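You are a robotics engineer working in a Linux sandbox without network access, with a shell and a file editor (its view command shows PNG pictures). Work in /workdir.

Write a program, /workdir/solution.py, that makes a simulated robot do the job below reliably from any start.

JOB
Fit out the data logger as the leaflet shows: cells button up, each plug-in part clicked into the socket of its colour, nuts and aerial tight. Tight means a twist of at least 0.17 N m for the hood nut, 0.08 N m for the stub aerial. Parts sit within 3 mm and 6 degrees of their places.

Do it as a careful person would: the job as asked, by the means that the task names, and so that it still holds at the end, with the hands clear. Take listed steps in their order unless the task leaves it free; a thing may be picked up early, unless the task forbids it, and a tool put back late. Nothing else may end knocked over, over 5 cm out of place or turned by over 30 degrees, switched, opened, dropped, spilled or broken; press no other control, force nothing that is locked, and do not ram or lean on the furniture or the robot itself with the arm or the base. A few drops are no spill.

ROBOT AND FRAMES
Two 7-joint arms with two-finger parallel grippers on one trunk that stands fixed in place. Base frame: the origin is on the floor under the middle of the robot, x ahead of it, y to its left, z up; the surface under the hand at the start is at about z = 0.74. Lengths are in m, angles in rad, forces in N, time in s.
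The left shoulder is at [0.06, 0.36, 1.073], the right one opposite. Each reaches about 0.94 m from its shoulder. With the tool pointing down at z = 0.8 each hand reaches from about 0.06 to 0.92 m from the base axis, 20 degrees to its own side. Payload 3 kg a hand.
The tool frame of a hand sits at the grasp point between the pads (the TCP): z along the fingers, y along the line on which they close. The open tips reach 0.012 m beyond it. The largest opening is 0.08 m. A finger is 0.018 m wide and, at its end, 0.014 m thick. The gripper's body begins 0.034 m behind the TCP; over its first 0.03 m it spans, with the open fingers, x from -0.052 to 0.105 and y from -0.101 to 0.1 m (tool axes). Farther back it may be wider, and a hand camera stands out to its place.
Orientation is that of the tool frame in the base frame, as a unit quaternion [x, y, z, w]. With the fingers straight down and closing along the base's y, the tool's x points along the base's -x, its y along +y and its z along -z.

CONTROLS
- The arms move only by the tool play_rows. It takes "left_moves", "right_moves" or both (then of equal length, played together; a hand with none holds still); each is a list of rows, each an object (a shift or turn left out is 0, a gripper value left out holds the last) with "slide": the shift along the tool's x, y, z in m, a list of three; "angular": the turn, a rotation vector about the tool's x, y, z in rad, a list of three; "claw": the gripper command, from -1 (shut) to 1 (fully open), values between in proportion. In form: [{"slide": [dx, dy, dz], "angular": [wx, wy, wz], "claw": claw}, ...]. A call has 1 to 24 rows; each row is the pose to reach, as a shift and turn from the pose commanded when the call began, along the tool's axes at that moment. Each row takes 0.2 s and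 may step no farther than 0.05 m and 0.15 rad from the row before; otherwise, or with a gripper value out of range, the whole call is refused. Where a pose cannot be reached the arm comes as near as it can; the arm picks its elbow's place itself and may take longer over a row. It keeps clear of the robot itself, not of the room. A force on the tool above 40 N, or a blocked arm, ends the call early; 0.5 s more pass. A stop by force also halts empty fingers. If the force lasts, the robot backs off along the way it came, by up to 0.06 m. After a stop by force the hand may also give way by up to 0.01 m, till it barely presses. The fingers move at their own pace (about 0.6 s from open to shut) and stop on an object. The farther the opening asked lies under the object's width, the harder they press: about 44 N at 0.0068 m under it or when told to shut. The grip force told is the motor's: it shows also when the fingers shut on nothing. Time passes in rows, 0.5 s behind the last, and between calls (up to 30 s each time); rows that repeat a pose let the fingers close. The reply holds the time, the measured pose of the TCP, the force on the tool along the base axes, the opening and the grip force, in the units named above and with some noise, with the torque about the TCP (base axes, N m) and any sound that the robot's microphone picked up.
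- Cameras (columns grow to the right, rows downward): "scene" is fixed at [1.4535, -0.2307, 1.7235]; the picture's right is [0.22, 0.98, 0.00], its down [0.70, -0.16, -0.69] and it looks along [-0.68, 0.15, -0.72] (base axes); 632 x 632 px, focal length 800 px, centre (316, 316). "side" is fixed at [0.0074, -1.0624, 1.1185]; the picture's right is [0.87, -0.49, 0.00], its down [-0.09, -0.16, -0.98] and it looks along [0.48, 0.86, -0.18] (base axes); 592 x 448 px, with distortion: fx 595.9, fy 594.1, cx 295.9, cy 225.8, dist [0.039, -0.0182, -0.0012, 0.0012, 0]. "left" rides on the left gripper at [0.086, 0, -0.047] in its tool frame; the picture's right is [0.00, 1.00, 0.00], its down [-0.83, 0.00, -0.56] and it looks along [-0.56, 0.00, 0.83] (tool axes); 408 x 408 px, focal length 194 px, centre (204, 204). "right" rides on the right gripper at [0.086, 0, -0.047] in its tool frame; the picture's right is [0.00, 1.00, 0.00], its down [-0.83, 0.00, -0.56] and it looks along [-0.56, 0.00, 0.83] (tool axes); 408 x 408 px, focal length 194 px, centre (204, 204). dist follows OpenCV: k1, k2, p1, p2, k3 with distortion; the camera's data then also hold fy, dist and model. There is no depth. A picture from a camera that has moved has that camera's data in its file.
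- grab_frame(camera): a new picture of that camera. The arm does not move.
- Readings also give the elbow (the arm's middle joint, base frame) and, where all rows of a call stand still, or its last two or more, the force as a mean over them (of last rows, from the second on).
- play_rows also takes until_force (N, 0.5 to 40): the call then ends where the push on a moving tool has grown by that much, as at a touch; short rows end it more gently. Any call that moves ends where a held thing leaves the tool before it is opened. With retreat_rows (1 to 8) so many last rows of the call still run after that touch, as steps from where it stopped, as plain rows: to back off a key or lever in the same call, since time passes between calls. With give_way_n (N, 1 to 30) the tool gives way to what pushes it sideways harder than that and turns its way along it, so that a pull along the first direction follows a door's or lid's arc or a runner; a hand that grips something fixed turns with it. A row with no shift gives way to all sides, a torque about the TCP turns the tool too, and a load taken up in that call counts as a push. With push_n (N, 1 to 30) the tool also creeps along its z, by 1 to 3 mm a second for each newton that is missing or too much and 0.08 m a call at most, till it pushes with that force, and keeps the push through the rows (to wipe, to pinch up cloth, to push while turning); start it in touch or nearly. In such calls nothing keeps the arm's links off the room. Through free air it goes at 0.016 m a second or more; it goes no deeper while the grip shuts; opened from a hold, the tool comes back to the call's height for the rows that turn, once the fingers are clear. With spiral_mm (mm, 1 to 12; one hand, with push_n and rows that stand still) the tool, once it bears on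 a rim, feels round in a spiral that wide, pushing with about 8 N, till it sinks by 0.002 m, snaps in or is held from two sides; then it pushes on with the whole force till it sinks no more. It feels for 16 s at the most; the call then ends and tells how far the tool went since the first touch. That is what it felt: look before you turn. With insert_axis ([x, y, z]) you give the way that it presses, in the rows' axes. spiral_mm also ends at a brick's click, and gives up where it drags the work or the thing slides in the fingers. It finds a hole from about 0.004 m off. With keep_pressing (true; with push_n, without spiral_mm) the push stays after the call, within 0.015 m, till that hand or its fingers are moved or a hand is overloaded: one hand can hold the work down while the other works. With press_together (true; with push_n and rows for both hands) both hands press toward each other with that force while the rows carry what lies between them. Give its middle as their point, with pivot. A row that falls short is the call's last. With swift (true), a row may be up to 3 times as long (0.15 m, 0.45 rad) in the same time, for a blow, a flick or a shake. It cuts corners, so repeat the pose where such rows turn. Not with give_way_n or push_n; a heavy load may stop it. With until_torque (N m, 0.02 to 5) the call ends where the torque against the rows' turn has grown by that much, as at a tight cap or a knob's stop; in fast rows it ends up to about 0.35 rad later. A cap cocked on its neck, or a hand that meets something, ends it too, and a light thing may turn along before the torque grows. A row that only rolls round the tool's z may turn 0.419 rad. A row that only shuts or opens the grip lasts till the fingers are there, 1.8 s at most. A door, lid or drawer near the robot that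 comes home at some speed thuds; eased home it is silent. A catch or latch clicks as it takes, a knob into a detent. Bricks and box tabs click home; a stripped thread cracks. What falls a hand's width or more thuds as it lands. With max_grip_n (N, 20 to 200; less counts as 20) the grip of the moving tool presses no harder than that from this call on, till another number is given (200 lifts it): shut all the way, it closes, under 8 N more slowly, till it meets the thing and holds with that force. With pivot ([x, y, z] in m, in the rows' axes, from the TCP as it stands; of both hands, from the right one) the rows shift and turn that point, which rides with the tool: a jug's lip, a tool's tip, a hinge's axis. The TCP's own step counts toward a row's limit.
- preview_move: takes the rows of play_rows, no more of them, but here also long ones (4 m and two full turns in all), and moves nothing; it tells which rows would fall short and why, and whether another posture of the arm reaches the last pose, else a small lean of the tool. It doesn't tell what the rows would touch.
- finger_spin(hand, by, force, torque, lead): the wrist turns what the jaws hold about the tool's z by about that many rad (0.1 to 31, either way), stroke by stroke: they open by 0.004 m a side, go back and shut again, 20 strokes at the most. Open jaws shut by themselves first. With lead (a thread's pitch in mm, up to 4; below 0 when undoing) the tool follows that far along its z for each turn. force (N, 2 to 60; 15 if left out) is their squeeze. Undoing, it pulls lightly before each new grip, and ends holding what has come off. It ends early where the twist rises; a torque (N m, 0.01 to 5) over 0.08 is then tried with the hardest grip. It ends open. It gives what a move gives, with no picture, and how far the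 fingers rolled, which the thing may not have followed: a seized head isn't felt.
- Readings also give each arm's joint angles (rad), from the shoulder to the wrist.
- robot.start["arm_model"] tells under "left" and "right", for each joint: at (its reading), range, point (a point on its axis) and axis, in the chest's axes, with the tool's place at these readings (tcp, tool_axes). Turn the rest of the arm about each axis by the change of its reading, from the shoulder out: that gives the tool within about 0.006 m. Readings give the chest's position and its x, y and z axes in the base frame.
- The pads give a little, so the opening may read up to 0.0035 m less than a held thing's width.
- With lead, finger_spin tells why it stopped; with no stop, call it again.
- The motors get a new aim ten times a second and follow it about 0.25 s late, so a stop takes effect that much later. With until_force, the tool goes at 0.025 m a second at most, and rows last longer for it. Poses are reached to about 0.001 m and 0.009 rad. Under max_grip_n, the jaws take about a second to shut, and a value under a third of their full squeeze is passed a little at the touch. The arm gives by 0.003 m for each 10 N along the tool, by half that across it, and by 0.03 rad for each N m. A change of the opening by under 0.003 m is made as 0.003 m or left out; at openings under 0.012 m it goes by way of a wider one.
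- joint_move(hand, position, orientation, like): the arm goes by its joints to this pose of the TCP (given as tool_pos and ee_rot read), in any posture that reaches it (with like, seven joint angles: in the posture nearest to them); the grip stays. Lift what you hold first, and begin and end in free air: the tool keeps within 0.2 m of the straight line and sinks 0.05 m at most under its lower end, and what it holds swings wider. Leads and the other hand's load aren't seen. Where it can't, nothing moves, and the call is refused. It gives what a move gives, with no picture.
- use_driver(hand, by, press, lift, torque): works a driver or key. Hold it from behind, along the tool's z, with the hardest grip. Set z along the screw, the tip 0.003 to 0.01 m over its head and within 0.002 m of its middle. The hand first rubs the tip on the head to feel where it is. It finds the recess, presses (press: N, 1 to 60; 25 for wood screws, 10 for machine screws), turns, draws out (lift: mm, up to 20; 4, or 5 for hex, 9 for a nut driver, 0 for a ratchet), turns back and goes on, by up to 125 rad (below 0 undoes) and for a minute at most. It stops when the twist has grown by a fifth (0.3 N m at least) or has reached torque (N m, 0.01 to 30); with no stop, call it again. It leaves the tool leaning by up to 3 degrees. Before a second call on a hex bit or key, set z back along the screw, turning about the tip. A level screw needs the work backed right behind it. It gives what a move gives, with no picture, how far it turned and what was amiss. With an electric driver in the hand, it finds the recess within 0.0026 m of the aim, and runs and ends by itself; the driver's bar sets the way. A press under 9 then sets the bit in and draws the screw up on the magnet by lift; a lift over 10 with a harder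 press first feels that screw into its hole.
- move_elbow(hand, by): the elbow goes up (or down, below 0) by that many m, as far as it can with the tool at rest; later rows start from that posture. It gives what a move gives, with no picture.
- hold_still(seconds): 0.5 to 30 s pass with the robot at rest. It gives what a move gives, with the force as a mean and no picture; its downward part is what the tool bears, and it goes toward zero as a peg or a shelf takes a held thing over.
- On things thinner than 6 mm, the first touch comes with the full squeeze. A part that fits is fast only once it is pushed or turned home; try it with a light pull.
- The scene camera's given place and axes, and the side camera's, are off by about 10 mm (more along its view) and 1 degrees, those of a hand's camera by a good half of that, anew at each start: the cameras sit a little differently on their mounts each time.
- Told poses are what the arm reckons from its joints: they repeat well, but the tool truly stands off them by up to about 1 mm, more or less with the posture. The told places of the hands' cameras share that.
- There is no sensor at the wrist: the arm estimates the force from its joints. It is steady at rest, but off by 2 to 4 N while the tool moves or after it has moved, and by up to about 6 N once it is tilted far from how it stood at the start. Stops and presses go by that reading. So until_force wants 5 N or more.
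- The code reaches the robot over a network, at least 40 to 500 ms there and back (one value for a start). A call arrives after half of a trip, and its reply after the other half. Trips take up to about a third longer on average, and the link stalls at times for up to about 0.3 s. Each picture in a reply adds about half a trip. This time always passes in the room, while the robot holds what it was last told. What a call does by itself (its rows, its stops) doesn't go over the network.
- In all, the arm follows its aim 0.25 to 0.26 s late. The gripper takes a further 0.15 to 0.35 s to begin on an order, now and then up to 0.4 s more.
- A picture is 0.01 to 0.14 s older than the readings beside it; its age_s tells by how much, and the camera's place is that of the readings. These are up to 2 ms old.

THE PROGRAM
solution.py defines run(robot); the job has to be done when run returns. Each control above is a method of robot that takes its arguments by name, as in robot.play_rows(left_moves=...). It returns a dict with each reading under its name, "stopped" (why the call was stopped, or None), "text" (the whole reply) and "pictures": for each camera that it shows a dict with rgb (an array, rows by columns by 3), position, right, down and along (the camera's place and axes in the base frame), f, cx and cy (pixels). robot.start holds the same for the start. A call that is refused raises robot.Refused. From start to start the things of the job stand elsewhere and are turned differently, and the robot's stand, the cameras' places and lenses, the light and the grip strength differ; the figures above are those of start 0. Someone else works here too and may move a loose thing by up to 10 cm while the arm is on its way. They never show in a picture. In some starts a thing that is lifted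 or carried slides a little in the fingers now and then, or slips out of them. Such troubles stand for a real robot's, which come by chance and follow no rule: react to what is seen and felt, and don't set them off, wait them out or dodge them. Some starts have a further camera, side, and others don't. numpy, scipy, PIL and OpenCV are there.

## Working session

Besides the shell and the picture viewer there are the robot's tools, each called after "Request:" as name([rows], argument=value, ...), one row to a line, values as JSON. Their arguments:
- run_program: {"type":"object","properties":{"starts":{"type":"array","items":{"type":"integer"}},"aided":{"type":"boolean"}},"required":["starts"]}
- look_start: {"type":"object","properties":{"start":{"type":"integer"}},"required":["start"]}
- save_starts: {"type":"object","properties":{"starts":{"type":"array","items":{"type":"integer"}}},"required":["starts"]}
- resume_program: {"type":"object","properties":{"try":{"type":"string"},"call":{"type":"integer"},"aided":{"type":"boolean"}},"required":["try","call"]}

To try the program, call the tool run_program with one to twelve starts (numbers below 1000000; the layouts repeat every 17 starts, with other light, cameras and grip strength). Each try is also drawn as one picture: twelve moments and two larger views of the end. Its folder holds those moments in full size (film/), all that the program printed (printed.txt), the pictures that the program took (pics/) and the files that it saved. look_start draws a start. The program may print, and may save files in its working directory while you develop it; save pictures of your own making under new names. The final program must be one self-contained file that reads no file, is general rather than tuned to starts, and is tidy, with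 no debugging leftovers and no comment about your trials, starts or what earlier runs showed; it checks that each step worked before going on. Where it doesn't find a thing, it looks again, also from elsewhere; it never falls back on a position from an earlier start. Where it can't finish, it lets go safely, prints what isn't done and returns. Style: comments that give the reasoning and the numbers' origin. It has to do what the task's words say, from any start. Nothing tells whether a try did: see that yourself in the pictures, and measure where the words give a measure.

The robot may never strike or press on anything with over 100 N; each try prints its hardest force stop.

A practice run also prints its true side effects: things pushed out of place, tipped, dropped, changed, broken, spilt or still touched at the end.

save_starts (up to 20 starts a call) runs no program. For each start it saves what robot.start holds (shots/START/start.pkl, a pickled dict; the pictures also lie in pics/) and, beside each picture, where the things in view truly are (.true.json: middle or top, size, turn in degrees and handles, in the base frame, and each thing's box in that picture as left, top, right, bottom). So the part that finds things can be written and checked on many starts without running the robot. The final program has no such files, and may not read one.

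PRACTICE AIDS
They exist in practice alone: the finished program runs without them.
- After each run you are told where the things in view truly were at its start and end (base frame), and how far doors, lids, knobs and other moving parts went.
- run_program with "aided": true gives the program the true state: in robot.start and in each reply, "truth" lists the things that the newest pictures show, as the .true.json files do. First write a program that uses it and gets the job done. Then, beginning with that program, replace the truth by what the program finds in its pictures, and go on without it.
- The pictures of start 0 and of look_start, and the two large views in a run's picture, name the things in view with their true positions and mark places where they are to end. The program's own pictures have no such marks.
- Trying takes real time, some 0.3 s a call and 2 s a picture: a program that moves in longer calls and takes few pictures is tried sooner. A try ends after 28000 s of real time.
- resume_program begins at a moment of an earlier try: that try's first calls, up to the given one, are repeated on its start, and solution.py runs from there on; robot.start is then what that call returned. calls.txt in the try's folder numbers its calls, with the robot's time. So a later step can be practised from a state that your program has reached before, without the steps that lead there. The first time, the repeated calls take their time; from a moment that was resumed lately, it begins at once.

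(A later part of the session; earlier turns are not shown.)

```bash
cd /workdir && cat src/d_vision.py
```

```text
# ---------------------------------------------------------------- pictures

# Each material in logarithms, against the bare table beside it: brightness, its spread,
# redness (red over green) and blueness (blue over the other two). Measured in close-ups.
COLOURS = {"mat": (-0.6, 0.16, -0.1, 0.22), "table": (-0.02, 0.1, 0, 0),
           "clear": (-0.5, 0.6, -0.03, 0.08), "grey": (-0.76, 0.2, 0, 0.04),
           "white": (0.05, 0.22, 0, 0.02), "silver": (-0.17, 0.35, 0, 0.02), "black": (-1.1, 0.3, -0.01, 0.06),
           "red": (-0.5, 0.3, 0.78, -0.42), "yellow": (-0.25, 0.3, 0.12, -0.92),
           "blue": (-0.25, 0.3, -0.41, 0.56), "pink": (-0.15, 0.3, 0.46, 0.09),
           "purple": (-0.75, 0.3, 0.27, 0.48), "orange": (-0.45, 0.3, 0.42, -0.77),
           "gold": (-0.1, 0.4, 0.15, -0.6), "green": (-0.75, 0.3, -0.6, -0.05)}


class Thing:
    """A shape at a pose in the base frame."""

    def __init__(self, shape, pose):
        self.shape, self.pose = shape, pose

    @property
    def place(self):
        return self.pose[:3, 3]

    def pieces(self):
        """The corners of each solid."""
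        return [carry(self.pose, solid.corners) for solid in self.shape.solids]

    def hides(self, points, eye):
        back = inverse(self.pose)
        return self.shape.hides(carry(back, points), carry(back, eye))


def pieces_of(things):
    return [corners for thing in things for corners in thing.pieces()]


def sample(image, pixels):
    """The image's values between its pixels, for an array of rows of (column, row) pairs."""
    return cv2.remap(image, pixels.astype(np.float32), None, cv2.INTER_LINEAR,
                     borderMode=cv2.BORDER_REPLICATE)


class View:
    """A picture from a hand camera."""

    def __init__(self, arm, picture):
        self.arm = arm
        # The camera's told axes have more digits than the tool's quaternion.
        axes = told_pose(picture)[:3, :3] @ arm.told_mount[:3, :3].T
        self.tool = frame(arm.pose[:3, 3], axes)
        self.hand = Thing(hand_shape(round(arm.width * 1e4)), self.tool)
        self.f, self.centre = picture["f"], np.array([picture["cx"], picture["cy"]]) - 0.5
        self.rgb = cv2.GaussianBlur(np.asarray(picture["rgb"], np.float32), (0, 0), 0.7)
        self.size = np.array(self.rgb.shape[1::-1])

    @property
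    def camera(self):
        return self.tool @ self.arm.mount

    @property
    def eye(self):
        return self.camera[:3, 3]

    def pixels(self, local):
        """Where points given in the camera's frame show."""
        return local[..., :2] / np.maximum(local[..., 2:], 5 * MM) * self.f + self.centre

    def project(self, points):
        return self.pixels(carry(inverse(self.camera), points))

    def within(self, pixels, border=4):
        return np.all((pixels > border) & (pixels < self.size - 1 - border), -1)

    def outline(self, corners):
        """The pixel outline of a convex piece, cut off where it reaches behind the camera."""
        local = carry(inverse(self.camera), corners) - 10 * MM * Z
        ahead, behind = local[local[:, 2] > 0], local[local[:, 2] <= 0, None]
        cuts = ahead + (behind - ahead) * ahead[:, 2:] / (ahead[:, 2:] - behind[..., 2:])
        pixels = self.pixels(np.vstack([ahead, cuts.reshape(-1, 3)]) + 10 * MM * Z)
        return cv2.convexHull(np.round(pixels).astype(np.int32)) if len(ahead) else -np.ones((3, 2), np.int32)

    def nearest_edges(self, points, tangents, reach):
        """Looks across each projected edge point for the edge in the picture.

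        Gives the direction looked along, how many pixels off the edge lies and how sure it is.
        """
        pixels = self.project(points)
        along = unit(self.project(points + 0.1 * MM * tangents) - pixels)
        across = along[:, ::-1] * (-1, 1)
        steps = np.arange(-reach - 1, reach + 1.01, 0.5)
        line = pixels[:, None] + steps[:, None] * across[:, None]
        profile = sum(sample(self.rgb, line + k * along[:, None]) for k in (-1, 0, 1)) / 3
        slope = np.linalg.norm(profile[:, 2:] - profile[:, :-2], axis=2)
        # The same contrast makes a smaller step in a dark place.
        strength = slope[:, 1:-1] / (0.04 * profile[:, 2:-2].mean(2) + 4)
        peak = (slope[:, 1:-1] >= slope[:, 2:]) & (slope[:, 1:-1] > slope[:, :-2])
        merit = peak * strength / (strength + 2) * np.exp(-(steps[2:-2] / reach) ** 2)
        rows, best = np.arange(len(points)), merit.argmax(1)
        before, top, after = (slope[rows, best + k] for k in range(3))
        fine = np.clip(0.25 * (before - after) / np.minimum(before - 2 * top + after, -1e-6), -1, 1)
        strength = strength[rows, best] * peak[rows, best]
        return across, steps[best + 2] + fine, strength ** 2 / (strength ** 2 + 1)


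def edge_equations(thing, view, reach, screens):
    """For each visible edge point: its place, its pixel shift per metre, its offset and weight."""
    shape, eye = thing.shape, view.eye
    seen, outline = shape.visible_edges(carry(inverse(thing.pose), eye))
    points = carry(thing.pose, shape.points[seen])
    keep = view.within(view.project(points))
    for screen in screens:
        if screen is not thing:
            keep &= ~screen.hides(points, eye)
    seen, outline, points = seen[keep], outline[keep], points[keep]
    if not len(seen):
        return points, points, np.zeros(0), np.zeros(0)
    tangents = shape.tangents[seen] @ thing.pose[:3, :3].T
    across, offsets, sure = view.nearest_edges(points, tangents, reach)
    local = carry(inverse(view.camera), points)
    rates = np.c_[across, -np.sum(across * local[:, :2], 1) / local[:, 2]] * view.f / local[:, 2:]
    # Neighbouring points share their errors: a stretch of about six pixels counts once.
    stretch = shape.lengths[seen] * np.linalg.norm(np.cross(tangents, unit(points - eye)), axis=1)
    weights = sure * np.where(outline, 1, 0.5) * np.minimum(stretch * view.f / local[:, 2] / 6, 1)
    return points, rates @ view.camera[:3, :3].T, offsets, weights


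def robust_step(rows, offsets, weights, prior, drift, reach):
    """Least squares that discounts stray edges; prior and drift hold the unknowns near their start."""
    step = np.zeros(len(drift))
    for _ in range(6):
        trust = weights / (1 + ((offsets - rows @ step) / (0.3 * reach)) ** 2) / 0.5 ** 2
        step = np.linalg.solve(rows.T @ (rows * trust[:, None]) + prior,
                               rows.T @ (offsets * trust) - prior @ drift)
    return step


def leeway(shifts, turns, axes=np.eye(3)):
    """Information matrix of a pose that may be off by so many mm and degrees along these axes."""
    sigmas = np.r_[np.broadcast_to(shifts, 3) * MM, np.broadcast_to(turns, 3) * DEG]
    both = np.kron(np.eye(2), axes)
    return both @ np.diag(sigmas ** -2.0) @ both.T


def fit_edges(thing, views, prior, screens=(), reaches=(3, 2, 1.5), anchor=None):
    """Moves the thing until its edges lie on those in the pictures."""
    anchor = thing.pose if anchor is None else anchor
    for reach in reaches:
        found = [edge_equations(thing, view, reach, [view.hand, *screens]) for view in views]
        points, rates, offsets, weights = map(np.concatenate, zip(*found))
        rows = np.c_[rates, np.cross(points - thing.pose[:3, 3], rates)]
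        step = robust_step(rows, offsets, weights, prior, difference(thing.pose, anchor), reach)
        thing.pose = nudged(thing.pose, step)


def fit_mount(arm, base, views):
    """Fits the camera's place on the hand, and the base's pose, to the base and the pads.

    Gives how many pixels the edges are typically off afterwards.
    """
    prior = np.zeros((12, 12))
    prior[:6, :6], prior[6:, 6:] = leeway(20, (0.05, 0.05, 5)), leeway(10, 1.5)
    anchor = base.pose
    for reach in (6, 5, 4, 3, 2, 2, 1.5, 1.5):
        found = []
        for view, on_hand in itertools.product(views, (False, True)):
            thing = view.hand if on_hand else base
            points, rates, offsets, weights = edge_equations(thing, view, reach, [view.hand])
            of_base = np.c_[rates, np.cross(points - base.pose[:3, 3], rates)] * (not on_hand)
            of_mount = -np.c_[rates, np.cross(points - view.eye, rates)]
            found.append((np.c_[of_base, of_mount @ np.kron(np.eye(2), view.tool[:3, :3])],
                          offsets, weights))
        drift = np.r_[difference(base.pose, anchor), difference(arm.mount, arm.told_mount)]
        rows, offsets, weights = map(np.concatenate, zip(*found))
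        step = robust_step(rows, offsets, weights, prior, drift, reach)
        base.pose, arm.mount = nudged(base.pose, step[:6]), nudged(arm.mount, step[6:])
    return np.average(abs(offsets), weights=weights)
```

```bash
cd /workdir && cat src/e_arms.py src/f_calib.py
```

```text
# ---------------------------------------------------------------- arms

class Trouble(Exception):
    """A step went wrong in a way that a fresh look and another attempt may mend.

    Where a part has gone from its place, the trouble comes with it, at its last known pose.
    """

    def __init__(self, what, gone=None):
        super().__init__(what)
        self.gone = gone


class Fall(Trouble):
    """A part has slipped out of the fingers."""


class Lost(Trouble):
    """A search of the whole table has not shown a part."""


class NoWay(Trouble):
    """The arm has not set out, as it has no clear way or the robot has refused the call."""


WIDEST = 80 * MM
TOUCH = 8          # N; the force reading wanders by up to 6 N
LEAST_BEND = 0.8   # the elbow is straight at 0.47 rad; this leaves a centimetre of reach spare


def told_pose(picture):
    axes = np.transpose([picture["right"], picture["down"], picture["along"]])
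    return frame(picture["position"], Rotation.from_matrix(axes).as_matrix())


def lean_and_yaw(pose):
    """Splits a hand's attitude into a turn about the vertical and then a lean from straight down."""
    lean = swing(-Z, pose[:3, 2])
    return turn_of(lean), heading((lean.T @ pose[:3, :3] @ DOWN)[:, 0])


def is_near(goal, pose, within):
    error = difference(goal, pose)
    return np.linalg.norm(error[:3]) < within and np.linalg.norm(error[3:]) < within / 0.12


class Arm:
    """One arm: its readings, its kinematics and its moves."""

    def __init__(self, rig, name):
        self.rig, self.name = rig, name
        self.side = 1 if name == "left" else -1
        start = rig.reading
        model = start["arm_model"][name]
        chest = frame(start["chest position"], np.transpose(start["chest axes"]))
        self.at = np.array(model["at"])
        # Near the end of the last joint the arm would swing its elbow out to help, so keep well off.
        self.lowest, self.highest = np.transpose(model["range"]) + np.outer((1, -1), [0.08] * 6 + [0.3])
        self.pivots = carry(chest, model["point"])
        self.axes = unit(np.array(model["axis"]) @ chest[:3, :3].T)
        axes = Rotation.from_matrix(np.transpose(model["tool_axes"])).as_matrix()
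        self.tool_at = chest @ frame(model["tcp"], axes)
        self.shoulder = self.pivots[1]
        self.told_mount = inverse(self.pose) @ told_pose(start["pictures"][name])
        self.mount = self.told_mount   # the camera in the tool frame, until it is calibrated
        self.light = None   # the bare table's tones in its camera
        # The part in the fingers, its pose in the tool frame and the opening when it was taken.
        self.held = self.hold = self.held_width = None

    def read(self, what):
        return np.array(self.rig.reading[f"{self.name}_{what}"])

    @property
    def pose(self):
        return frame(self.read("tool_pos"), Rotation.from_quat(self.read("ee_rot")).as_matrix())

    @property
    def width(self):
        return float(self.read("width"))

    def to_wrist(self, pose):
        return pose[:3, 3] - 0.2 * pose[:3, 2] - self.shoulder

    def wound_yaw(self, pose):
        """The hand's yaw, counted the way round that the last joint can go."""
        middle = heading(self.to_wrist(pose)) + self.side * (self.lowest[6] + self.highest[6]) / 2
        return middle + wrapped(lean_and_yaw(pose)[1] - middle)

    def forward(self, joints):
        """The tool's pose and Jacobian at these joint angles."""
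        moved, axes, pivots = np.eye(4), [], []
        for axis, pivot, angle in zip(self.axes, self.pivots, joints - self.at):
            axes.append(moved[:3, :3] @ axis)
            pivots.append(carry(moved, pivot))
            rotation = turn(axis * angle)
            moved = moved @ frame(pivot - rotation @ pivot, rotation)
        pose = moved @ self.tool_at
        return pose, np.hstack([np.cross(axes, pose[:3, 3] - pivots), axes]).T

    def solve(self, pose):
        """Joint angles for a pose with the elbow up; None if it is out of reach."""
        reach = self.to_wrist(pose)
        if np.linalg.norm(reach) > 0.85 or np.hypot(*reach[:2]) < 0.2:
            return None
        bearing = heading(reach)
        roll = self.side * (self.wound_yaw(pose) - bearing)
        joints = np.array([-self.side * bearing, 0.2, 0, 2, 0, 1, roll])
        for _ in range(30):
            joints = np.clip(joints, self.lowest, self.highest)
            reached, jacobian = self.forward(joints)
            error = difference(pose, reached)
            if np.linalg.norm(error[:3]) < 1 * MM and np.linalg.norm(error[3:]) < 0.01:
                return joints if joints[3] > LEAST_BEND else None
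            # The third joint swings the elbow out sideways, so it is used least.
            freedom = jacobian * np.array([1, 1, 0.05, 1, 1, 1, 1])
            step = freedom.T @ np.linalg.solve(freedom @ jacobian.T + 1e-4 * np.eye(6), error)
            joints = joints + step * min(1, 0.4 / abs(step).max())
        return None

    def play(self, rows, **options):
        """Plays rows and gives why they stopped; only where options ask for a stop is that no trouble."""
        why = self.rig.call("play_rows", **{f"{self.name}_moves": rows}, **options)
        if why and not options:
            raise Trouble(why)
        return why

    def rows_to(self, goal, speed):
        way = inverse(self.pose) @ goal
        slide, angular = way[:3, 3], turn_of(way)
        # Rows take 0.2 s and may turn 0.15 rad; the first and the last are half as long.
        count = int(max(np.linalg.norm(slide) / (0.2 * speed), np.linalg.norm(angular) / 0.1)) + 1
        return [dict(slide=(t * slide).tolist(), angular=(t * angular).tolist())
                for t in np.r_[spread(min(count, 23), 1), 1]]

    def move(self, goal, speed=0.2, **options):
        """Goes straight to a goal nearby; gives why it stopped, where options ask for a stop."""
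        why = self.play(self.rows_to(goal, speed), **options)
        if not why and not is_near(goal, self.pose, 6 * MM):
            raise Trouble(f"the {self.name} arm fell short")
        return why

    def feel_to(self, goal):
        """Moves gently, and raises if the hand meets something before it is all but there."""
        if self.move(goal, until_force=TOUCH) and distance(goal, self.pose) > 2.5 * MM:
            raise Trouble(f"the {self.name} hand met something")

    def push(self, goal, force):
        """Pushes down toward the goal with a force.

        The arm yields by 0.3 mm per N, so it aims deeper. At 5 mm/s the stop's lag adds only 4 N.
        """
        deeper = shift(z=-(0.3 * force + 2) * MM) @ goal
        if not self.play(self.rows_to(deeper, 0.005), until_force=force):
            # Only a stop takes the load off by itself.
            self.play([{"slide": (inverse(deeper) @ self.pose)[:3, 3].tolist()}])

    def feel_round(self):
        """Seeks the hole under a part that stands on its rim."""
        self.play([{}] * 8, push_n=10, spiral_mm=4, insert_axis=(-self.pose[2, :3]).tolist())

    def jiggle(self):
        """Circles and twists a wide part under a light push, so that it drops over a lip or a pin.

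        The play there is about 1 mm, and the arm yields by nearly as much again.
        """
        rows = [dict(slide=[1.7 * MM * np.cos(angle), 1.7 * MM * np.sin(angle), 0],
                     angular=[0, 0, 1 * DEG * np.sin(1.5 * angle)])
                for angle in np.arange(22) * 4 * np.pi / 22]
        self.play(rows + [{}, {}], push_n=10)

    def unwind(self):
        """Rolls the open hand till its last joint is in the middle of its range."""
        way = (self.lowest[6] + self.highest[6]) / 2 - self.read("joint angles")[6]
        self.move(self.pose @ spin(-self.side * way * Z))

    def swing_to(self, goal):
        """Goes by the joints into the elbow-up posture; over long ways, rows let the elbow drift."""
        joints = self.solve(goal)
        if joints is None:
            raise NoWay(f"the {self.name} arm can't reach so far")
        why = self.rig.call("joint_move", hand=self.name, position=goal[:3, 3].tolist(), like=joints.tolist(),
                            orientation=Rotation.from_matrix(goal[:3, :3]).as_quat().tolist())
        if why:
            raise Trouble(why)

    def withdraw(self):
        """Goes straight up in one row, as pressing may leave the commanded pose well too deep."""
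        self.play([{"slide": (48 * MM * self.pose[2, :3]).tolist()}])

    def open(self, opening):
        self.held = None
        if abs(opening - self.width) > 2 * MM:
            self.play([{"claw": min(1, 2 * opening / WIDEST - 1)}])

    def release(self):
        self.open(self.width + 10 * MM)
        self.withdraw()

    def shut(self):
        # A limit above the full squeeze takes nothing from it, but the jaws meet the part gently.
        self.play([{"claw": -1}], max_grip_n=80)

    def take(self, part, hold):
        self.held, self.hold, self.held_width = part, hold, self.width

    def check_grip(self):
        """Raises if the fingers have closed further on the held part."""
        if self.held and self.width < self.held_width - 3 * MM:
            part, self.held = self.held, None
            self.rig.call("hold_still", seconds=1)   # time enough for empty fingers to shut
            if self.width > 2 * MM:
                self.take(part, self.hold)
                raise Trouble(f"the {part.name} has twisted in the fingers")
            part.pose = self.pose @ self.hold
            raise Fall(f"the {part.name} has left the fingers", part)


class Rig:
    """The robot: both arms and the newest readings."""

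    def __init__(self, robot):
        self.robot, self.reading = robot, robot.start
        self.clicks = 0   # how many have been heard
        self.arms = [Arm(self, "left"), Arm(self, "right")]

    def call(self, control, **arguments):
        """Gives why the call was stopped, or an empty text."""
        try:
            self.reading = getattr(self.robot, control)(**arguments)
        except self.robot.Refused as refusal:
            raise NoWay(f"{control} was refused ({refusal})") from None
        self.clicks += "snap" in self.reading["text"].partition("heard:")[2]
        for arm in self.arms:
            arm.check_grip()
        return self.reading["stopped"] or ""

    def other(self, arm):
        return self.arms[arm is self.arms[0]]


# ---------------------------------------------------------------- finding the kit

BASE_MATCH = 0.35   # the base matches its drawing by 0.4 to 0.7, other things by 0.25 at most
PAINT = dict(mat=(60, 75, 95), white=(150, 150, 145), black=(35, 35, 35), orange=(150, 80, 30),
             silver=(130, 130, 130))   # roughly how the base's materials show, in RGB


def relief(rgb):
    """Local contrast in brightness and in blueness, which the light hardly changes."""
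    logs = np.log(rgb + 8)
    both = np.dstack([logs.mean(2), 1.5 * (logs[..., 2] - logs[..., 0])])
    return np.tanh(2 * (both - cv2.GaussianBlur(both, (0, 0), 7)))


def rough_kit(view):
    """Slides a drawing of the base over the picture, redrawn as from above; gives (match, pose)."""
    step, reach = 3 * MM, 160
    level = TABLE_Z + MAT_THICKNESS
    origin = np.array([0.65, 0.0]) - reach * step
    grid = np.dstack(np.meshgrid(*[np.arange(2 * reach)] * 2)) * step + origin
    pixels = view.project(np.dstack([grid, np.full(grid.shape[:2], level + 16 * MM)]))
    plan = sample(view.rgb, pixels)
    plan = relief(plan) * view.within(pixels, 0)[..., None]
    best = (-1, None)
    for yaw in np.arange(-30, 31, 3) * DEG:
        drawing = np.full((121, 81, 3), PAINT["mat"], np.float32)
        for solid in BASE.solids:
            corners = carry(spin(yaw * Z), solid.upper)[:, :2] / step + (40, 60)
            cv2.fillConvexPoly(drawing, np.round(corners * 8).astype(np.int32),
                               PAINT[solid.colour], shift=3)
        match = cv2.matchTemplate(plan, relief(cv2.GaussianBlur(drawing, (0, 0), 1)), cv2.TM_CCOEFF_NORMED)
        _, top, _, corner = cv2.minMaxLoc(match)
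        if top > best[0]:
            best = top, frame((*origin + step * np.add(corner, (40, 60)), level), turn(yaw * Z))
    return best


def rough_mount(arm, views):
    """Shifts the camera on the hand until the dark pads lie where they show in all the views."""
    grey = cv2.GaussianBlur(np.mean([np.log(v.rgb.mean(2) + 8) for v in views], 0), (0, 0), 1)
    view, pads = views[0], views[0].hand.shape
    seen, outline = pads.visible_edges(arm.mount[:3, 3])
    seen = seen[outline]
    outward = unit(pads.one[seen] + pads.other[seen]) * 0.8 * MM
    best = arm.mount
    for span, count in ((14 * MM, 15), (2 * MM, 9)):
        shifts = np.array(list(itertools.product(np.linspace(-span, span, count), repeat=3)))
        inside, outside = (
            sample(grey, view.pixels((points - best[:3, 3] - shifts[:, None]) @ best[:3, :3]))
            for points in (pads.points[seen] - outward, pads.points[seen] + outward))
        best = shift(*shifts[np.tanh(2 * (outside - inside)).sum(1).argmax()]) @ best
    arm.mount = best
```

```bash
cd /workdir && cat src/g_search.py
```

```text
# ---------------------------------------------------------------- finding the loose parts

TONES = np.array([[1 / 3, 1 / 3, 1 / 3], [1, -1, 0], [-0.5, -0.5, 1]], np.float32)
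NAMES = list(COLOURS)
# What else a surface of a colour may look like, in shade or with a gloss.
NEUTRALS = ("white", "silver", "grey", "black")
LOOKALIKES = {"white": NEUTRALS[:2], "black": NEUTRALS[1:], "green": NEUTRALS[:2]}
EDGE_WORTH = 4 * MM   # a length of edge counts as much as a strip of colour this wide
CHANCE = np.random.default_rng(0)


def presence(kind):
    """The quality from which a part counts as seen.

    A bare place has about 0 and a part 0.3 to 0.6; a pale part on the pale table has half of that.
    """
    return 0.09 if kind.is_pale else 0.15


class Part(Thing):
    """A loose thing of a known kind."""

    def __init__(self, kind, pose):
        super().__init__(kind.shape, pose)
        self.kind, self.name = kind, kind.name
        self.moves = 0     # how often it has been put down elsewhere
        self.quality = 0   # how clearly it showed last
        self.step = None   # in which it was fitted


class HeightMap:
    """The highest point over each square millimetre of the table."""

    ORIGIN, SIZE = np.array([0.1, -0.8]), np.array([1100, 1600])

    def __init__(self, kit, pieces, margin=0.0):
        """Each piece, given by its corners, grows by the margin sideways and by half of it upward."""
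        self.heights = np.full(self.SIZE[::-1], kit[2, 3] - MAT_THICKNESS, np.float32)
        pieces = [carry(kit, MAT.corners)] + [corners + margin / 2 * Z for corners in pieces]
        for corners in sorted(pieces, key=lambda corners: corners[:, 2].max()):
            outline = cv2.convexHull(np.round((corners[:, :2] - self.ORIGIN) / MM).astype(np.int32))
            cv2.fillConvexPoly(self.heights, outline, corners[:, 2].max())
            if margin:
                cv2.polylines(self.heights, [outline], True, corners[:, 2].max(), round(2 * margin / MM))

    def under(self, points):
        cells = np.clip((points[..., :2] - self.ORIGIN) / MM + 0.5, 0, self.SIZE - 1).astype(int)
        return self.heights[cells[..., 1], cells[..., 0]]

    def air(self, points):
        """How far the lowest of the points is above what lies under it."""
        return np.min(points[..., 2] - self.under(points), -1)


def misfit(tones, name):
    """Negative log-likelihood of each pixel under a colour: its own share, and the colour's breadth."""
    light, spread_of_light, *tint = COLOURS[name]
    depth = np.hypot(*tint)
    hue = np.array(tint, np.float32) / depth if depth else np.array([0, 1], np.float32)
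    # Shading and gloss change how deep a colour is much more than its hue.
    sigmas = spread_of_light, 0.035 + 0.17 * depth, 0.025 + 0.06 * depth
    brighter = tones[..., 0] - light
    if name == "table":   # shadows darken it, but nothing makes it much brighter
        brighter = np.maximum(brighter, 1.8 * brighter)
    squares = ((brighter / sigmas[0]) ** 2
               + ((tones[..., 1:] @ hue - depth) / sigmas[1]) ** 2
               + ((tones[..., 1] * hue[1] - tones[..., 2] * hue[0]) / sigmas[2]) ** 2)
    return 4.5 * np.log1p(squares / 6).astype(np.float32), np.log(np.prod(sigmas))


class Evidence:
    """How much each pixel of a view speaks for (up to 1) or against (-1) each colour and edge."""

    def __init__(self, view, kit, known):
        self.view = view
        width, height = view.size
        pixels = np.dstack(np.meshgrid(np.arange(width), np.arange(height)))
        camera = inverse(kit) @ view.camera
        rays = np.dstack([(pixels - view.centre) / view.f, np.ones((height, width))]) @ camera[:3, :3].T
        ground = camera[:3, 3] - rays * camera[2, 3] / np.minimum(rays[..., 2:], -1e-3)
        on_mat, on_table = MAT.gap(ground - 5 * MM * Z) < 0, TABLE.gap(ground - 15 * MM * Z) < 0
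        hand = self.covered(view.hand.pieces())
        tones = self.tones(on_mat, on_table & ~hand & ~self.covered(pieces_of(known)))
        own, breadths = zip(*(misfit(tones, name) for name in NAMES))
        misfits = np.dstack(own) + np.float32(breadths)
        near = np.ones((7, 7), np.uint8)
        bare = np.minimum(misfits[..., NAMES.index("mat")] + 9 * cv2.erode(np.uint8(~on_mat), near),
                          misfits[..., NAMES.index("table")] + 9 * cv2.erode(np.uint8(on_mat), near))
        # Clear and grey, which come before white, are too much like other colours to be their rivals.
        rival = np.minimum(bare, misfits[..., NAMES.index("white"):].min(2) + 2)
        # A pixel that suits a colour well says little against it, even if it suits the table better.
        self.colours = np.tanh(np.maximum(rival[..., None] - misfits, -0.7 * np.dstack(own)) / 2)
        # The structure tensor, scaled so that a clear edge gives 0.7 across itself, a blank -0.3.
        dx, dy = (cv2.Sobel(tones, cv2.CV_32F, *order, scale=1 / 8) for order in ((1, 0), (0, 1)))
        tensor = np.dstack([np.sum(a * b, 2) for a, b in ((dx, dx), (dx, dy), (dy, dy))])
        grain = 0.012 + 2.8 / (view.rgb.mean(2, keepdims=True) + 8)   # it weighs more in dark places
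        tensor /= tensor[..., :1] + tensor[..., 2:] + grain ** 2
        self.edges = cv2.GaussianBlur(tensor, (0, 0), 0.8) - np.float32([0.3, 0, 0.3])
        self.on_table = on_table
        self.weights = np.float32(~hand & view.within(pixels, 1)) * np.where(on_table, 1, 0.3)

    def tones(self, on_mat, on_ground):
        """The picture's tones with the camera's cast, the exposure and soft shadows taken out."""
        tones = np.log(self.view.rgb + 8) @ TONES.T
        expected = np.where(on_mat[..., None], np.delete(COLOURS["mat"], 1), 0)
        offsets, arm = (tones - expected).astype(np.float32), self.view.arm
        if arm.light is None:
            table = on_ground & ~on_mat
            arm.light = np.median(offsets[table if table.mean() > 0.02 else on_ground], 0)
        # The hood may hide most of the mat; its tint gives it away.
        on_ground = on_ground & np.all(abs(offsets - arm.light)[..., 1:] < (0.07, 0.11), 2)
        if on_ground.mean() > 0.1:
            arm.light = np.median(offsets[on_ground], 0)
        offsets -= arm.light
        # The shelf's shadow is as dark as a black part, but much wider: the second pass tells them apart.
        shade = 0
        for depth in (1.2, 0.4):
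            bare = on_ground & np.all(abs(offsets - shade) < (depth, 0.06, 0.08), 2)
            sums = np.dstack([offsets * bare[..., None], bare]).astype(np.float32)
            sums = cv2.GaussianBlur(cv2.resize(sums, (51, 51), interpolation=cv2.INTER_AREA), (0, 0), 3)
            shade = cv2.resize(sums[..., :3] / (sums[..., 3:] + 0.02), tones.shape[1::-1])
        return tones - arm.light - shade

    def covered(self, pieces):
        mask = np.zeros(self.view.size[::-1], np.uint8)
        for corners in pieces:
            cv2.fillConvexPoly(mask, self.view.outline(corners), 1)
        return cv2.dilate(mask, np.ones((5, 5), np.uint8)) > 0

    def explain(self, thing):
        """Where a known thing shows, its own colours and edges are no evidence for another."""
        solids = list(zip(thing.shape.solids, thing.pieces()))
        masks = {colour: self.covered(corners for solid, corners in solids if solid.colour == colour)
                 for colour in {solid.colour for solid, _ in solids}}
        if "clear" in masks:   # the hood's top hides its far walls
            masks["clear"] &= ~masks["white"]
        for colour, mask in masks.items():
            for name in (colour, *LOOKALIKES.get(colour, NEUTRALS)):
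                channel = self.colours[..., NAMES.index(name)]
                np.minimum(channel, 0, out=channel, where=mask)
            self.edges[mask & (self.weights > 0.4)] *= 0.5
            np.minimum(self.weights, 0.4, out=self.weights, where=mask)

    def lookup(self, pixels):
        """Flat indices of the pixels, and how much each of them counts."""
        column, row = np.moveaxis(np.clip(pixels + 0.5, 0, self.view.size - 1).astype(int), -1, 0)
        index = row * self.view.size[0] + column
        return index, self.weights.ravel()[index]

    def in_sight(self, points, screens):
        return ~np.any([screen.hides(points, self.view.eye) for screen in screens], 0)

    def score(self, shape, poses, screens):
        """For each pose: the area that speaks for the shape there, and all the area in sight.

        What the screens hide of the shape in the first pose counts in none.
        """
        view = self.view
        if not view.within(view.project(poses[:, :3, 3]), -60).any():
            return np.zeros((2, len(poses)))
        skins, areas, edges, lengths = shape.aspects
        local = inverse(view.camera) @ poses
        axes, places = local[:, :3, :3].transpose(0, 2, 1), local[:, None, :3, 3]
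        eyes = -(axes @ places.transpose(0, 2, 1))[..., 0] - shape.middle
        aspect = np.argmax(eyes @ DIRECTIONS.T, 1)
        skin, edge = skins[aspect], edges[aspect]
        index, seen = self.lookup(view.pixels(shape.skin[0][skin] @ axes + places))
        if screens:
            seen *= self.in_sight(carry(poses[0], shape.skin[0]), screens)[skin]
        colour = self.colours.reshape(-1, len(NAMES))[index, shape.skin[3][skin]]
        total, whole = (areas[aspect] * np.sum(seen * value, 1) for value in (colour, 1))
        points = shape.points[edge] @ axes + places
        pixels = view.pixels(points)
        u, v = np.moveaxis(unit(view.pixels(points + 0.1 * MM * shape.tangents[edge] @ axes) - pixels), -1, 0)
        index, seen = self.lookup(pixels)
        if screens:
            seen *= self.in_sight(carry(poses[0], shape.points), screens)[edge]
        xx, xy, yy = np.moveaxis(self.edges.reshape(-1, 3)[index], -1, 0)
        across = xx * v * v - 2 * xy * u * v + yy * u * u
        worth = lengths[aspect] * EDGE_WORTH
        nearness = 0.2 / max(np.linalg.norm(eyes.mean(0)), 0.1)
        return nearness * np.array([total + worth * np.sum(seen * across, 1),
                                    whole + worth * np.sum(seen, 1)])


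def frames(places, axes):
    poses = np.tile(np.eye(4), (len(places), 1, 1))
    poses[:, :3, 3], poses[:, :3, :3] = places, axes
    return poses


def all_nudged(poses, steps):
    return frames(poses[..., :3, 3] + steps[:, :3],
                  Rotation.from_rotvec(steps[:, 3:]).as_matrix() @ poses[..., :3, :3])


def apart(places, spacing):
    """The places without those that lie near an earlier one."""
    return [place for i, place in enumerate(places)
            if np.all(np.linalg.norm(places[:i, :2] - place[:2], axis=1) > spacing)]


class Search:
    """Looks for parts in several views at once, among known things.

    No part lies lower than the floor. The roof is the top of all that is known: a part may lie on
    that, or stand in a cup or holder below it, but it hardly floats above it.
    """

    def __init__(self, views, kit, known, floor):
        self.views, self.kit, self.known = views, kit, list(known)
        roof = HeightMap(kit, pieces_of(thing for thing in known if thing.shape is not LEAFLET))
        self.grounds = floor, roof
        self.evidence = [Evidence(view, kit, known) for view in views]

    def score(self, shape, poses, screens=()):
        return sum(evidence.score(shape, poses, screens) for evidence in self.evidence)

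    def quality(self, part, screens=(), scrap=300 * MM ** 2, piece=None):
        """The share of what shows of the part that speaks for it; less where only a scrap shows."""
        total, whole = self.score(piece or part.kind.sign, part.pose[None], screens)[:, 0]
        return total / (whole + (2500 * MM ** 2 if part.kind.is_large else scrap))

    def blobs(self, kind, colour, height, ground, middle, reach):
        """Places at a height over the ground where the views agree on a colour, best first."""
        steps = [np.arange(-r, r, 3 * MM) for r in np.broadcast_to(reach, 2)]
        points = np.dstack([*np.meshgrid(*steps), np.zeros((len(steps[1]), len(steps[0])))]) + middle
        points[..., 2] = ground.under(points) + height
        votes, voters = 0, 0
        for evidence in self.evidence:
            index, seen = evidence.lookup(evidence.view.project(points))
            votes += seen * evidence.colours.reshape(-1, len(NAMES))[index, NAMES.index(colour)]
            voters += seen
        votes = np.maximum(votes / (voters + 1.5), 0)
        # The leaflet shows all the parts too, and the things aside may have their colours.
        on_plan = carry(inverse(self.kit), points) * (1, 1, 0) - 8 * MM * Z
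        votes[LEAFLET.solids[0].gap(on_plan) < 0] = 0
        if kind is not HOOD:
            votes[ASIDE.gap(on_plan) < 60 * MM] = 0
        votes = cv2.GaussianBlur(votes, (0, 0), 12 if kind is BOARD else 1.3)
        peaks = (votes > 0.04) & (votes == cv2.dilate(votes, np.ones((9, 9))))
        return points[peaks][np.argsort(-votes[peaks])]

    def airs(self, kind, poses):
        """How high each pose lies above the floor and above the roof."""
        points = kind.sign.bulk @ poses[:, :3, :3].transpose(0, 2, 1) + poses[:, None, :3, 3]
        return [ground.air(points) - kind.perch for ground in self.grounds]

    def merit(self, kind, poses, falling=0):
        """Scores poses after lifting them out of the floor, or dropping them to floor (1) or roof (2).

        A part that leans or floats needs something under it, which is rare: that costs a share.
        """
        floor, roof = self.airs(kind, poses)
        sink = np.choose(falling, [np.minimum(floor, 0), floor, roof])
        poses[:, 2, 3] -= sink
        leaning = np.minimum(kind.lean(poses[:, 2, :3]) / (20 * DEG), 1)
        floating = np.maximum(roof - sink, 0) / (20 * MM)
        return self.score(kind.sign, poses)[0] * (1 - 0.12 * np.minimum(leaning + floating, 4))

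    def climb(self, kind, poses):
        """Improves the best few poses by ever smaller random steps; gives the best."""
        floor, roof = self.airs(kind, poses)
        falling = np.repeat((1, 2), (len(poses), np.sum(roof < floor - 2 * MM)))
        poses = np.vstack([poses, poses[roof < floor - 2 * MM]])
        scores, climbers, radius = self.merit(kind, poses, falling), [], kind.sign.radius
        for _ in range(5):   # five that differ in attitude by 40 degrees or more
            climbers.append(poses[scores.argmax()])
            scores[np.einsum("nij,ij->n", poses[:, :3, :3], climbers[-1][:3, :3]) > 2.5] = -np.inf
        climbers, count = np.array(climbers), 42
        sigmas = np.r_[[0.2 * radius] * 2, 3 * MM, [0.02 if kind.is_large else 0.25] * 2, 0.2]
        for size in np.geomspace(1, 2.5 * MM / radius, 16 if kind.is_large else 10):
            steps = CHANCE.normal(size=(len(climbers) * count, 6)) * size * sigmas
            steps[CHANCE.random(len(steps)) < 0.5, 3:5] = 0
            steps[::count] = 0
            tried = all_nudged(np.repeat(climbers, count, 0), steps)
            falling = np.resize((0, 1, 0, 1, 0, 2), len(tried))
            scores = self.merit(kind, tried, falling).reshape(-1, count)
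            climbers = tried[scores.argmax(1) + count * np.arange(len(scores))]
            climbers = climbers[np.argsort(-scores.max(1))[:5 if size > 0.4 else 2]]
        return climbers[0]

    def around(self, kind, place):
        """The best pose of a kind near a place, trying each way that it can lie."""
        fine = 2 if kind is BOARD else 1   # being long and narrow, it has to be met more exactly
        attitudes = [turn(yaw * Z) @ rest for rest in kind.rests for yaw in np.arange(0, 360, 20 / fine) * DEG
                     if yaw == 0 or not (kind.is_round and abs(rest[2, 2]) > 0.99)]
        steps = np.linspace(-0.5, 0.5, 4 * fine + 1)
        offsets = np.array([(x, y, 0) for x in steps for y in steps if np.hypot(x, y) < 0.6])
        places = place + offsets * kind.sign.radius
        return self.climb(kind, frames(np.repeat(places, len(attitudes), 0),
                                       np.tile(attitudes, (len(places), 1, 1))))

    def candidates(self, kind, wanted, middle, reach):
        """Likely poses for so many parts of a kind.

        Black has many false leads. A pale part may hardly show against the table, so it is also
        sought higher up, against what lies behind it, and beside every grey tongue.
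        """
        clues = [(kind.colour, kind.perch + 8 * MM)]
        clues += [(kind.colour, 22 * MM), ("grey", 6 * MM)] * kind.is_pale
        count = 3 if kind.is_large else 4 if kind.is_pale else 8 if kind.colour == "black" else wanted + 1
        places = np.vstack([self.blobs(kind, *clue, ground, middle, reach)[:count]
                            for ground in self.grounds for clue in clues])
        return [Part(kind, self.around(kind, place)) for place in apart(places, 8 * MM)]

    def find(self, kinds, middle, reach, phantoms=()):
        """Finds a part for each of the kinds; the clearest are taken first and then explained away.

        The hood may cover known things, so it is sought before these are explained away. The board
        bears the others' colours, so it comes next. Colours leave no doubt, black things differ in
        shape, pale ones come last. Phantoms proved not to be there before.
        """
        def rank(kind):
            return 0 if kind is BOARD else 3 if kind.is_pale else 2 if kind.colour == "black" else 1

        for evidence in self.evidence:
            evidence.weights *= evidence.on_table   # the room beyond the table has all colours
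        known = list(self.known)
        found = self.choose([kind for kind in kinds if kind is HOOD], middle, reach, phantoms)
        for evidence, thing in itertools.product(self.evidence, known):
            evidence.explain(thing)
        others = sorted((kind for kind in kinds if kind is not HOOD), key=rank)
        for _, group in itertools.groupby(others, rank):
            found += self.choose(list(group), middle, reach, phantoms)
        return found

    def choose(self, wanted, middle, reach, phantoms):
        """Finds parts of kinds that may be taken for each other, the best match first."""
        found, tried = [], [part for kind in dict.fromkeys(wanted)
                            for part in self.candidates(kind, wanted.count(kind), middle, reach)]
        while tried := [part for part in tried if part.kind in wanted]:
            part = tried.pop(np.argmax([self.merit(part.kind, part.pose[None])[0] for part in tried]))
            part.quality = self.quality(part)
            if part.kind in (CELL, CANISTER):   # their white caps may look just like the table
                part.quality = max(part.quality, 0.6 * self.quality(part, [part], piece=part.kind.body))
            if part.quality > presence(part.kind) and not any(
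                    old.kind is part.kind and distance(old.pose, part.pose) < 8 * MM for old in phantoms):
                self.polish(part)
                found.append(part)
                wanted.remove(part.kind)
        return found

    def polish(self, part):
        """Fits a found part to the edges, lying flat if it nearly does, and adds it to the known."""
        kind = part.kind
        if kind.is_large:
            self.rock(part)
        fit_edges(part, self.views, leeway(3, 10), self.known, (5, 3, 2) if kind.is_large else (2, 1.5))
        level = levelled(kind, part.pose)
        rise = np.ptp(kind.shape.corners @ (level - part.pose)[2, :3])
        # Whatever could prop one end of a large part up is thicker than 9 mm.
        if kind.lean(part.pose[2, :3]) < 7 * DEG and rise < 9 * MM:
            part.pose = level
            fit_edges(part, self.views, leeway(2, (0.1, 0.1, 10)), self.known, (1.5,))
        self.known.append(part)
        for evidence in self.evidence:
            evidence.explain(part)

    def rock(self, part):
        """Finds how a large part leans, by tilting its whole outline about its sign."""
        pivot, sigmas = shift(*part.kind.sign.middle), np.r_[[4 * MM] * 3, 12 * DEG, 12 * DEG, 3 * DEG]
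        for size in np.geomspace(1, 0.06, 8):
            steps = np.vstack([np.zeros(6), CHANCE.normal(size=(300, 6)) * sigmas * size])
            poses = all_nudged(part.pose @ pivot, steps) @ inverse(pivot)
            part.pose = poses[self.score(part.shape, poses)[0].argmax()]

    def track(self, part, shifts, turns, axes=np.eye(3)):
        """Follows a part that may be off by so many mm and degrees; gives its quality there."""
        anchor, prior, scrap = part.pose, leeway(shifts, turns, axes), 50 * MM ** 2
        scatter, best = np.linalg.cholesky(np.linalg.inv(prior)), np.zeros(6)
        for size in (1.5, 0.7, 0.3):
            steps = best + np.vstack([np.zeros(6), CHANCE.normal(size=(300, 6)) @ scatter.T * size])
            totals, wholes = self.score(part.kind.sign, all_nudged(anchor, steps), self.known)
            best = steps[np.argmax(totals / (wholes[0] + scrap) - 0.008 * np.sum(steps @ prior * steps, 1))]
        part.pose = nudged(anchor, best)
        fit_edges(part, self.views, prior, self.known, anchor=anchor)
        part.quality = self.quality(part, self.known, scrap)
        return part.quality


def levelled(kind, pose):
    """The pose turned about its origin into the nearest way of lying still."""
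    up = pose[2, :3]
    ups = [sign * rest[2] for rest in kind.rests for sign in (1, -1)]
    if kind.is_round:
        ups = [unit(up * (1, 1, 0)) * np.hypot(*rest[2, :2]) + rest[2, 2] * Z for rest in kind.rests]
    return pose @ frame(axes=swing(max(ups, key=lambda other: other @ up), up))
```

```bash
cd /workdir && cat src/i_shop.py
```

```text
# ---------------------------------------------------------------- the workplace

class Step:
    """One part to fit: its seat in its host's frame (mm), and how far above that it first may touch."""

    def __init__(self, kind, host, place, entry, yaw=0, name=None):
        self.kind, self.host, self.entry, self.name = kind, host, entry * MM, name or kind.name
        self.seat = frame(np.array(place) * MM, turn(yaw * DEG * Z))
        self.clicks = host is BOARD


# In the leaflet's order. The base's floor is 8 mm high, its rails 20 mm, the hood's top 73 mm.
STEPS = ([Step(CELL, None, (*at, 34), 14, name=f"cell {i + 1}") for i, at in enumerate(CUPS)]
         + [Step(CANISTER, None, (*RING, 26), 11), Step(BOARD, None, (-32, 0, 20), 6)]
         + [Step(kind, BOARD, (SOCKET_X, SOCKETS[kind.colour][0],
                               SOCKET_TOP - TONGUE - kind.shape.corners[:, 2].min() / MM), TONGUE, 90)
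            for kind in PLUGS + MODULES]
         + [Step(HOOD, None, (0, 0, 8), 15)]
         + [Step(NUT, None, (*at, 83.5), 12, name=f"nut {i + 1}") for i, at in enumerate(STUDS)]
         + [Step(AERIAL, HOOD, (0, 0, 82.4 + 33), 10)])


class Workshop:
    """What the robot knows of the table, and how it looks and moves there."""

    def __init__(self, robot):
        self.rig = Rig(robot)
        self.arms = self.rig.arms
        self.base = None
        self.loose, self.fitted = [], []
        self.gone = []       # parts that have left their places and are yet to be looked for
        self.phantoms = []   # parts that proved not to be where they seemed
        self.failures = []   # the hand's poses in grasps that have failed

    @property
    def kit(self):
        return self.base.pose

    @property
    def open_steps(self):
        return [step for step in STEPS if not any(part.step is step for part in self.fitted)]

    def things(self, without=()):
        """Everything that is known to stand on the table."""
        fixed = [Thing(shape, self.kit) for shape in (HOLDERS, RACK, LEAFLET)]
        return [thing for thing in [self.base, *fixed, *self.fitted, *self.loose] if thing not in without]

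    def room(self, without=()):
        return Room(self.kit, self.things(without) + self.gone, self.failures)

    def search(self, views, sought=(), also=()):
        if not views:
            raise Trouble("no hand can look there")
        known = self.things(sought)
        for index, part in enumerate(self.fitted):
            if part.kind is HOOD and part in known:   # what it covers explains nothing in a picture
                known = self.things([*sought, self.base, *self.fitted[:index]])
        floors = [carry(self.kit, solid.corners) for solid in BASE.solids[:1] + RACK.solids]
        floors += [part.pieces()[0] for part in known if isinstance(part, Part) and part.kind.is_large]
        return Search(views, self.kit, known + list(also), HeightMap(self.kit, floors))

    # ------------------------------------------------------------ moving

    def travel(self, arm, goal, opening=None):
        """Takes a hand to the goal, after sending the other aside if that may be in the way."""
        other = self.rig.other(arm)
        nearest = max(other.side * arm.pose[1, 3], other.side * goal[1, 3])
        # A hand is 0.2 m wide, and its forearm needs room too.
        if not other.held and other.side * other.pose[1, 3] < min(nearest + 0.36, 0.45):
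            self.rest(other)
        self.carry_over(arm, goal, opening)

    def carry_over(self, arm, goal, opening=None):
        """Swings to the goal; failing that, by a detour or higher up."""
        upright = hand_pose(goal[:3, 3] + (0, 0.05 * arm.side, 0.05), lean_and_yaw(goal)[1])
        for detour, spare in ((None, 0), (upright, 0), (self.rest_pose(arm), 0), (None, 0.04), (None, 0.09)):
            if detour is not None:
                with suppress(NoWay):
                    self.hop(arm, detour)
            with suppress(NoWay):
                return self.hop(arm, goal, opening, spare)
        raise NoWay(f"the {arm.name} arm finds no way to its goal")

    def hop(self, arm, goal, opening=None, spare=0.0):
        """Goes up, across and down to the goal, high enough to clear everything on the way."""
        first, last = self.route(arm, goal, opening, spare)
        if distance(first, arm.pose) > 1 * MM:
            arm.move(first)
        if opening is not None:
            arm.open(opening)
        if not is_near(last, arm.pose, 2 * MM):
            arm.swing_to(last)
        if distance(last, goal) > 1 * MM:
            arm.feel_to(goal)

    def route(self, arm, goal, opening, spare):
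        """The ends of a swing, so high above the hand and the goal that its whole arc is clear."""
        ends, room, shares = [arm.pose, goal], self.room(), np.linspace(0, 1, 40)
        points = hand_at(np.eye(4), max(arm.width, opening or 0))
        if arm.held:
            points = np.vstack([points, carry(arm.hold, arm.held.shape.bulk)])
        for _ in range(8):
            first, last = (arm.solve(end) for end in ends)
            if last is None:
                break
            postures = np.linspace(arm.read("joint angles") if first is None else first, last, len(shares))
            poses = [arm.forward(joints)[0] for joints in postures]
            # Where the arm's present posture stands in for the first end's, that lies higher.
            higher = (ends[0][2, 3] - poses[0][2, 3]) * (1 - shares) * (first is None)
            lifts = np.array([room.lift(carry(pose, points)) for pose in poses]) + spare - higher
            if max(pose[2, 3] for pose in poses + ends) > max(HIGHEST, arm.pose[2, 3] + 10 * MM):
                break
            if lifts.max() < 0:
                return ends
            # Each end rises by what is missing near it.
            ends = [shift(z=np.max((lifts + 4 * MM) * np.minimum(2 * near, 1), initial=0)) @ end
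                    for end, near in zip(ends, (1 - shares, shares))]
        raise NoWay(f"the {arm.name} arm has no clear way")

    @staticmethod
    def rest_pose(arm):
        return hand_pose((0.34, 0.47 * arm.side, 1.0))

    def rest(self, arm):
        self.carry_over(arm, self.rest_pose(arm), None if arm.held else WIDEST)

    # ------------------------------------------------------------ looking

    def look(self, arm):
        self.rig.call("hold_still", seconds=0.5)   # the arm is still settling when a move returns
        return View(arm, self.rig.robot.grab_frame(camera=arm.name)["pictures"][arm.name])

    def view_of(self, arm, target, eye, yaw=None):
        """Looks at the target from the eye, or from an easier place; gives one view or none."""
        room = self.room()
        yaws = np.arange(-180, 180, 30) * DEG if yaw is None else [yaw]
        now = arm.wound_yaw(arm.pose)
        easier = arm.shoulder + 0.4 * unit((eye - arm.shoulder) * (1, 1, 0)) - 0.03 * Z - eye
        for retreat in np.arange(0, min(np.linalg.norm(easier), 0.3), 0.03):
            options = []
            for turned, pitch in itertools.product(yaws, np.array([30, 15, 0, -15, -30]) * DEG):
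                pose = hand_pose((0, 0, 0), turned, pitch)
                pose[:3, 3] = eye + retreat * unit(easier) - (pose @ arm.mount)[:3, 3]
                x, y, depth = carry(inverse(pose @ arm.mount), target)
                # The fingers fill the picture from 0.3 of the focal length below its middle.
                if abs(x) < 0.65 * depth and -0.7 * depth < y < 0.12 * depth:
                    cost = np.hypot(x, y + 0.2 * depth) / depth + abs(pitch) + abs(arm.wound_yaw(pose) - now)
                    options.append((cost, pose))
            for _, pose in sorted(options, key=lambda option: option[0]):
                if room.lift(hand_at(pose, WIDEST)) < -8 * MM and awkwardness(arm, pose) < np.inf:
                    with suppress(NoWay):
                        self.travel(arm, pose, WIDEST)
                        return [self.look(arm)]
                    break
        return []

    def look_round(self, part, scale=1.0):
        """Views of a part's place from three sides, at so many times the nearest useful distance."""
        target = carry(part.pose, part.kind.sign.middle)
        arm, scale = self.arms[int(target[1] < 0)], scale + 0.6 * part.kind.is_large
        return [view for offset in ((-0.06, 0.06, 0.125), (0.03, 0, 0.135), (-0.06, -0.06, 0.125))
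                for view in self.view_of(arm, target, target + scale * np.array(offset))]

    def tour(self, arm, stops, jitter):
        """Views of places given in the kit's frame."""
        targets = [carry(self.kit, (x + jitter, y + jitter, 0)) for x, y in stops]
        return [view for target in targets
                for view in self.view_of(arm, target, target + (-0.08 + 2 * jitter, 0, 0.23), 0)]

    def find_base(self):
        """Finds the base roughly: from where the hands are, or else from above other places."""
        for place in (None, (0.55, 0.25), (0.55, 0.45), (0.4, 0.15), (0.65, 0.35)):
            for arm in self.arms:
                if place:
                    arm.swing_to(hand_pose((place[0], arm.side * place[1], 1.07), pitch=10 * DEG))
                match, pose = rough_kit(self.look(arm))
                if match > BASE_MATCH:
                    self.base = Thing(BASE, pose)
                    return
        raise Trouble("the logger's base is nowhere to be seen")

    def calibrate(self, arm):
        """Finds how the camera truly sits on the hand, from views of the base with the wrist turned."""
        for height in (0.22, 0.25, 0.28):
            views, middle = [], self.base.place
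            for yaw in np.array([-100, -50, 50, 0]) * DEG * arm.side:
                views += self.view_of(arm, middle, middle + height * Z - 0.07 * turn(yaw * Z) @ X, yaw)
            if len(views) >= 3:
                rough_mount(arm, views)
                match, pose = max(map(rough_kit, views), key=lambda found: found[0])
                base = Thing(BASE, pose)
                if match > BASE_MATCH and fit_mount(arm, base, views) < 0.6:   # a right fit leaves 0.3 px
                    self.base = base
                    return views
        raise Trouble(f"the {arm.name} camera can't be calibrated")

    def missing(self):
        """The kinds of the parts that are still to fit and not known to be anywhere."""
        kinds = [step.kind for step in self.open_steps]
        for part in self.loose + [arm.held for arm in self.arms if arm.held]:
            kinds.remove(part.kind)
        return kinds

    def gather(self, views, middle, reach):
        """Books the missing parts that show in the views; a faint one has to pass a closer look."""
        for _ in range(4):
            if not self.missing():
                return
            found = self.search(views).find(self.missing(), middle, reach, self.phantoms)
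            if not found:
                return
            self.loose += found
            for part in found:
                if part.quality < 0.28:
                    self.inspect(part)

    def survey(self, views=()):
        """Looks all over the table for the missing parts; then farther round, and from elsewhere."""
        left, right = self.arms
        views = list(views)
        for jitter in (0, 0.04, -0.04):
            if not self.missing():
                return
            views += self.tour(left, [(0.05, 0.3), (-0.05, 0.24), (0.1, 0.03), (-0.17, 0.05)], jitter)
            views += self.tour(right, [(-0.13, -0.18), (0.02, -0.18), (0.17, -0.2), (0.17, -0.36),
                                       (0.02, -0.37), (-0.13, -0.37)], jitter)
            if jitter:
                views += self.tour(right, [(-0.27, -0.4), (-0.27, -0.18), (0, -0.04)], jitter)
                views += self.tour(left, [(0, 0.1), (-0.27, 0.1), (-0.22, 0.3)], jitter)
            self.gather(views, carry(self.kit, (-0.04, -0.04, 0)), (0.33, 0.49))
            views = views[-6:]
        if self.missing():
            self.phantoms.clear()   # one of them may have been there after all

    def seek_gone(self):
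        """Looks for each part that has gone round the place where it would have landed."""
        while self.gone:
            part = self.gone[0]
            air = HeightMap(self.kit, pieces_of(self.things())).air(carry(part.pose, part.shape.bulk))
            part.pose = shift(z=-max(air, 0)) @ part.pose
            views = self.look_round(part, 1.7)
            self.gone.remove(part)
            self.gather(views, part.place, 0.15)

    def inspect(self, part):
        """Takes a close look at a part and its neighbours. Gives the views; none if it is not there."""
        views, target = self.look_round(part), carry(part.pose, part.kind.sign.middle)
        near = [part] + [other for other in self.loose if other is not part and not other.kind.is_large
                         and distance(other.pose, part.pose) < 70 * MM]
        found, seen = self.search(views, near).find([other.kind for other in near], target, 90 * MM), []
        pairs = sorted(itertools.product(near, found), key=lambda pair: distance(pair[0].pose, pair[1].pose))
        for other, new in pairs:
            if new.kind is other.kind and other not in seen and new not in seen:
                other.pose, other.quality = new.pose, new.quality
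                seen += [other, new]
        # A part in a cup or a socket is mostly hidden, which only tracking allows for.
        if part in seen or self.search(views, [part]).track(part, 2, 3) > 1.5 * presence(part.kind):
            return views
        self.loose.remove(part)
        self.phantoms.append(Part(part.kind, part.pose))
        return []
```

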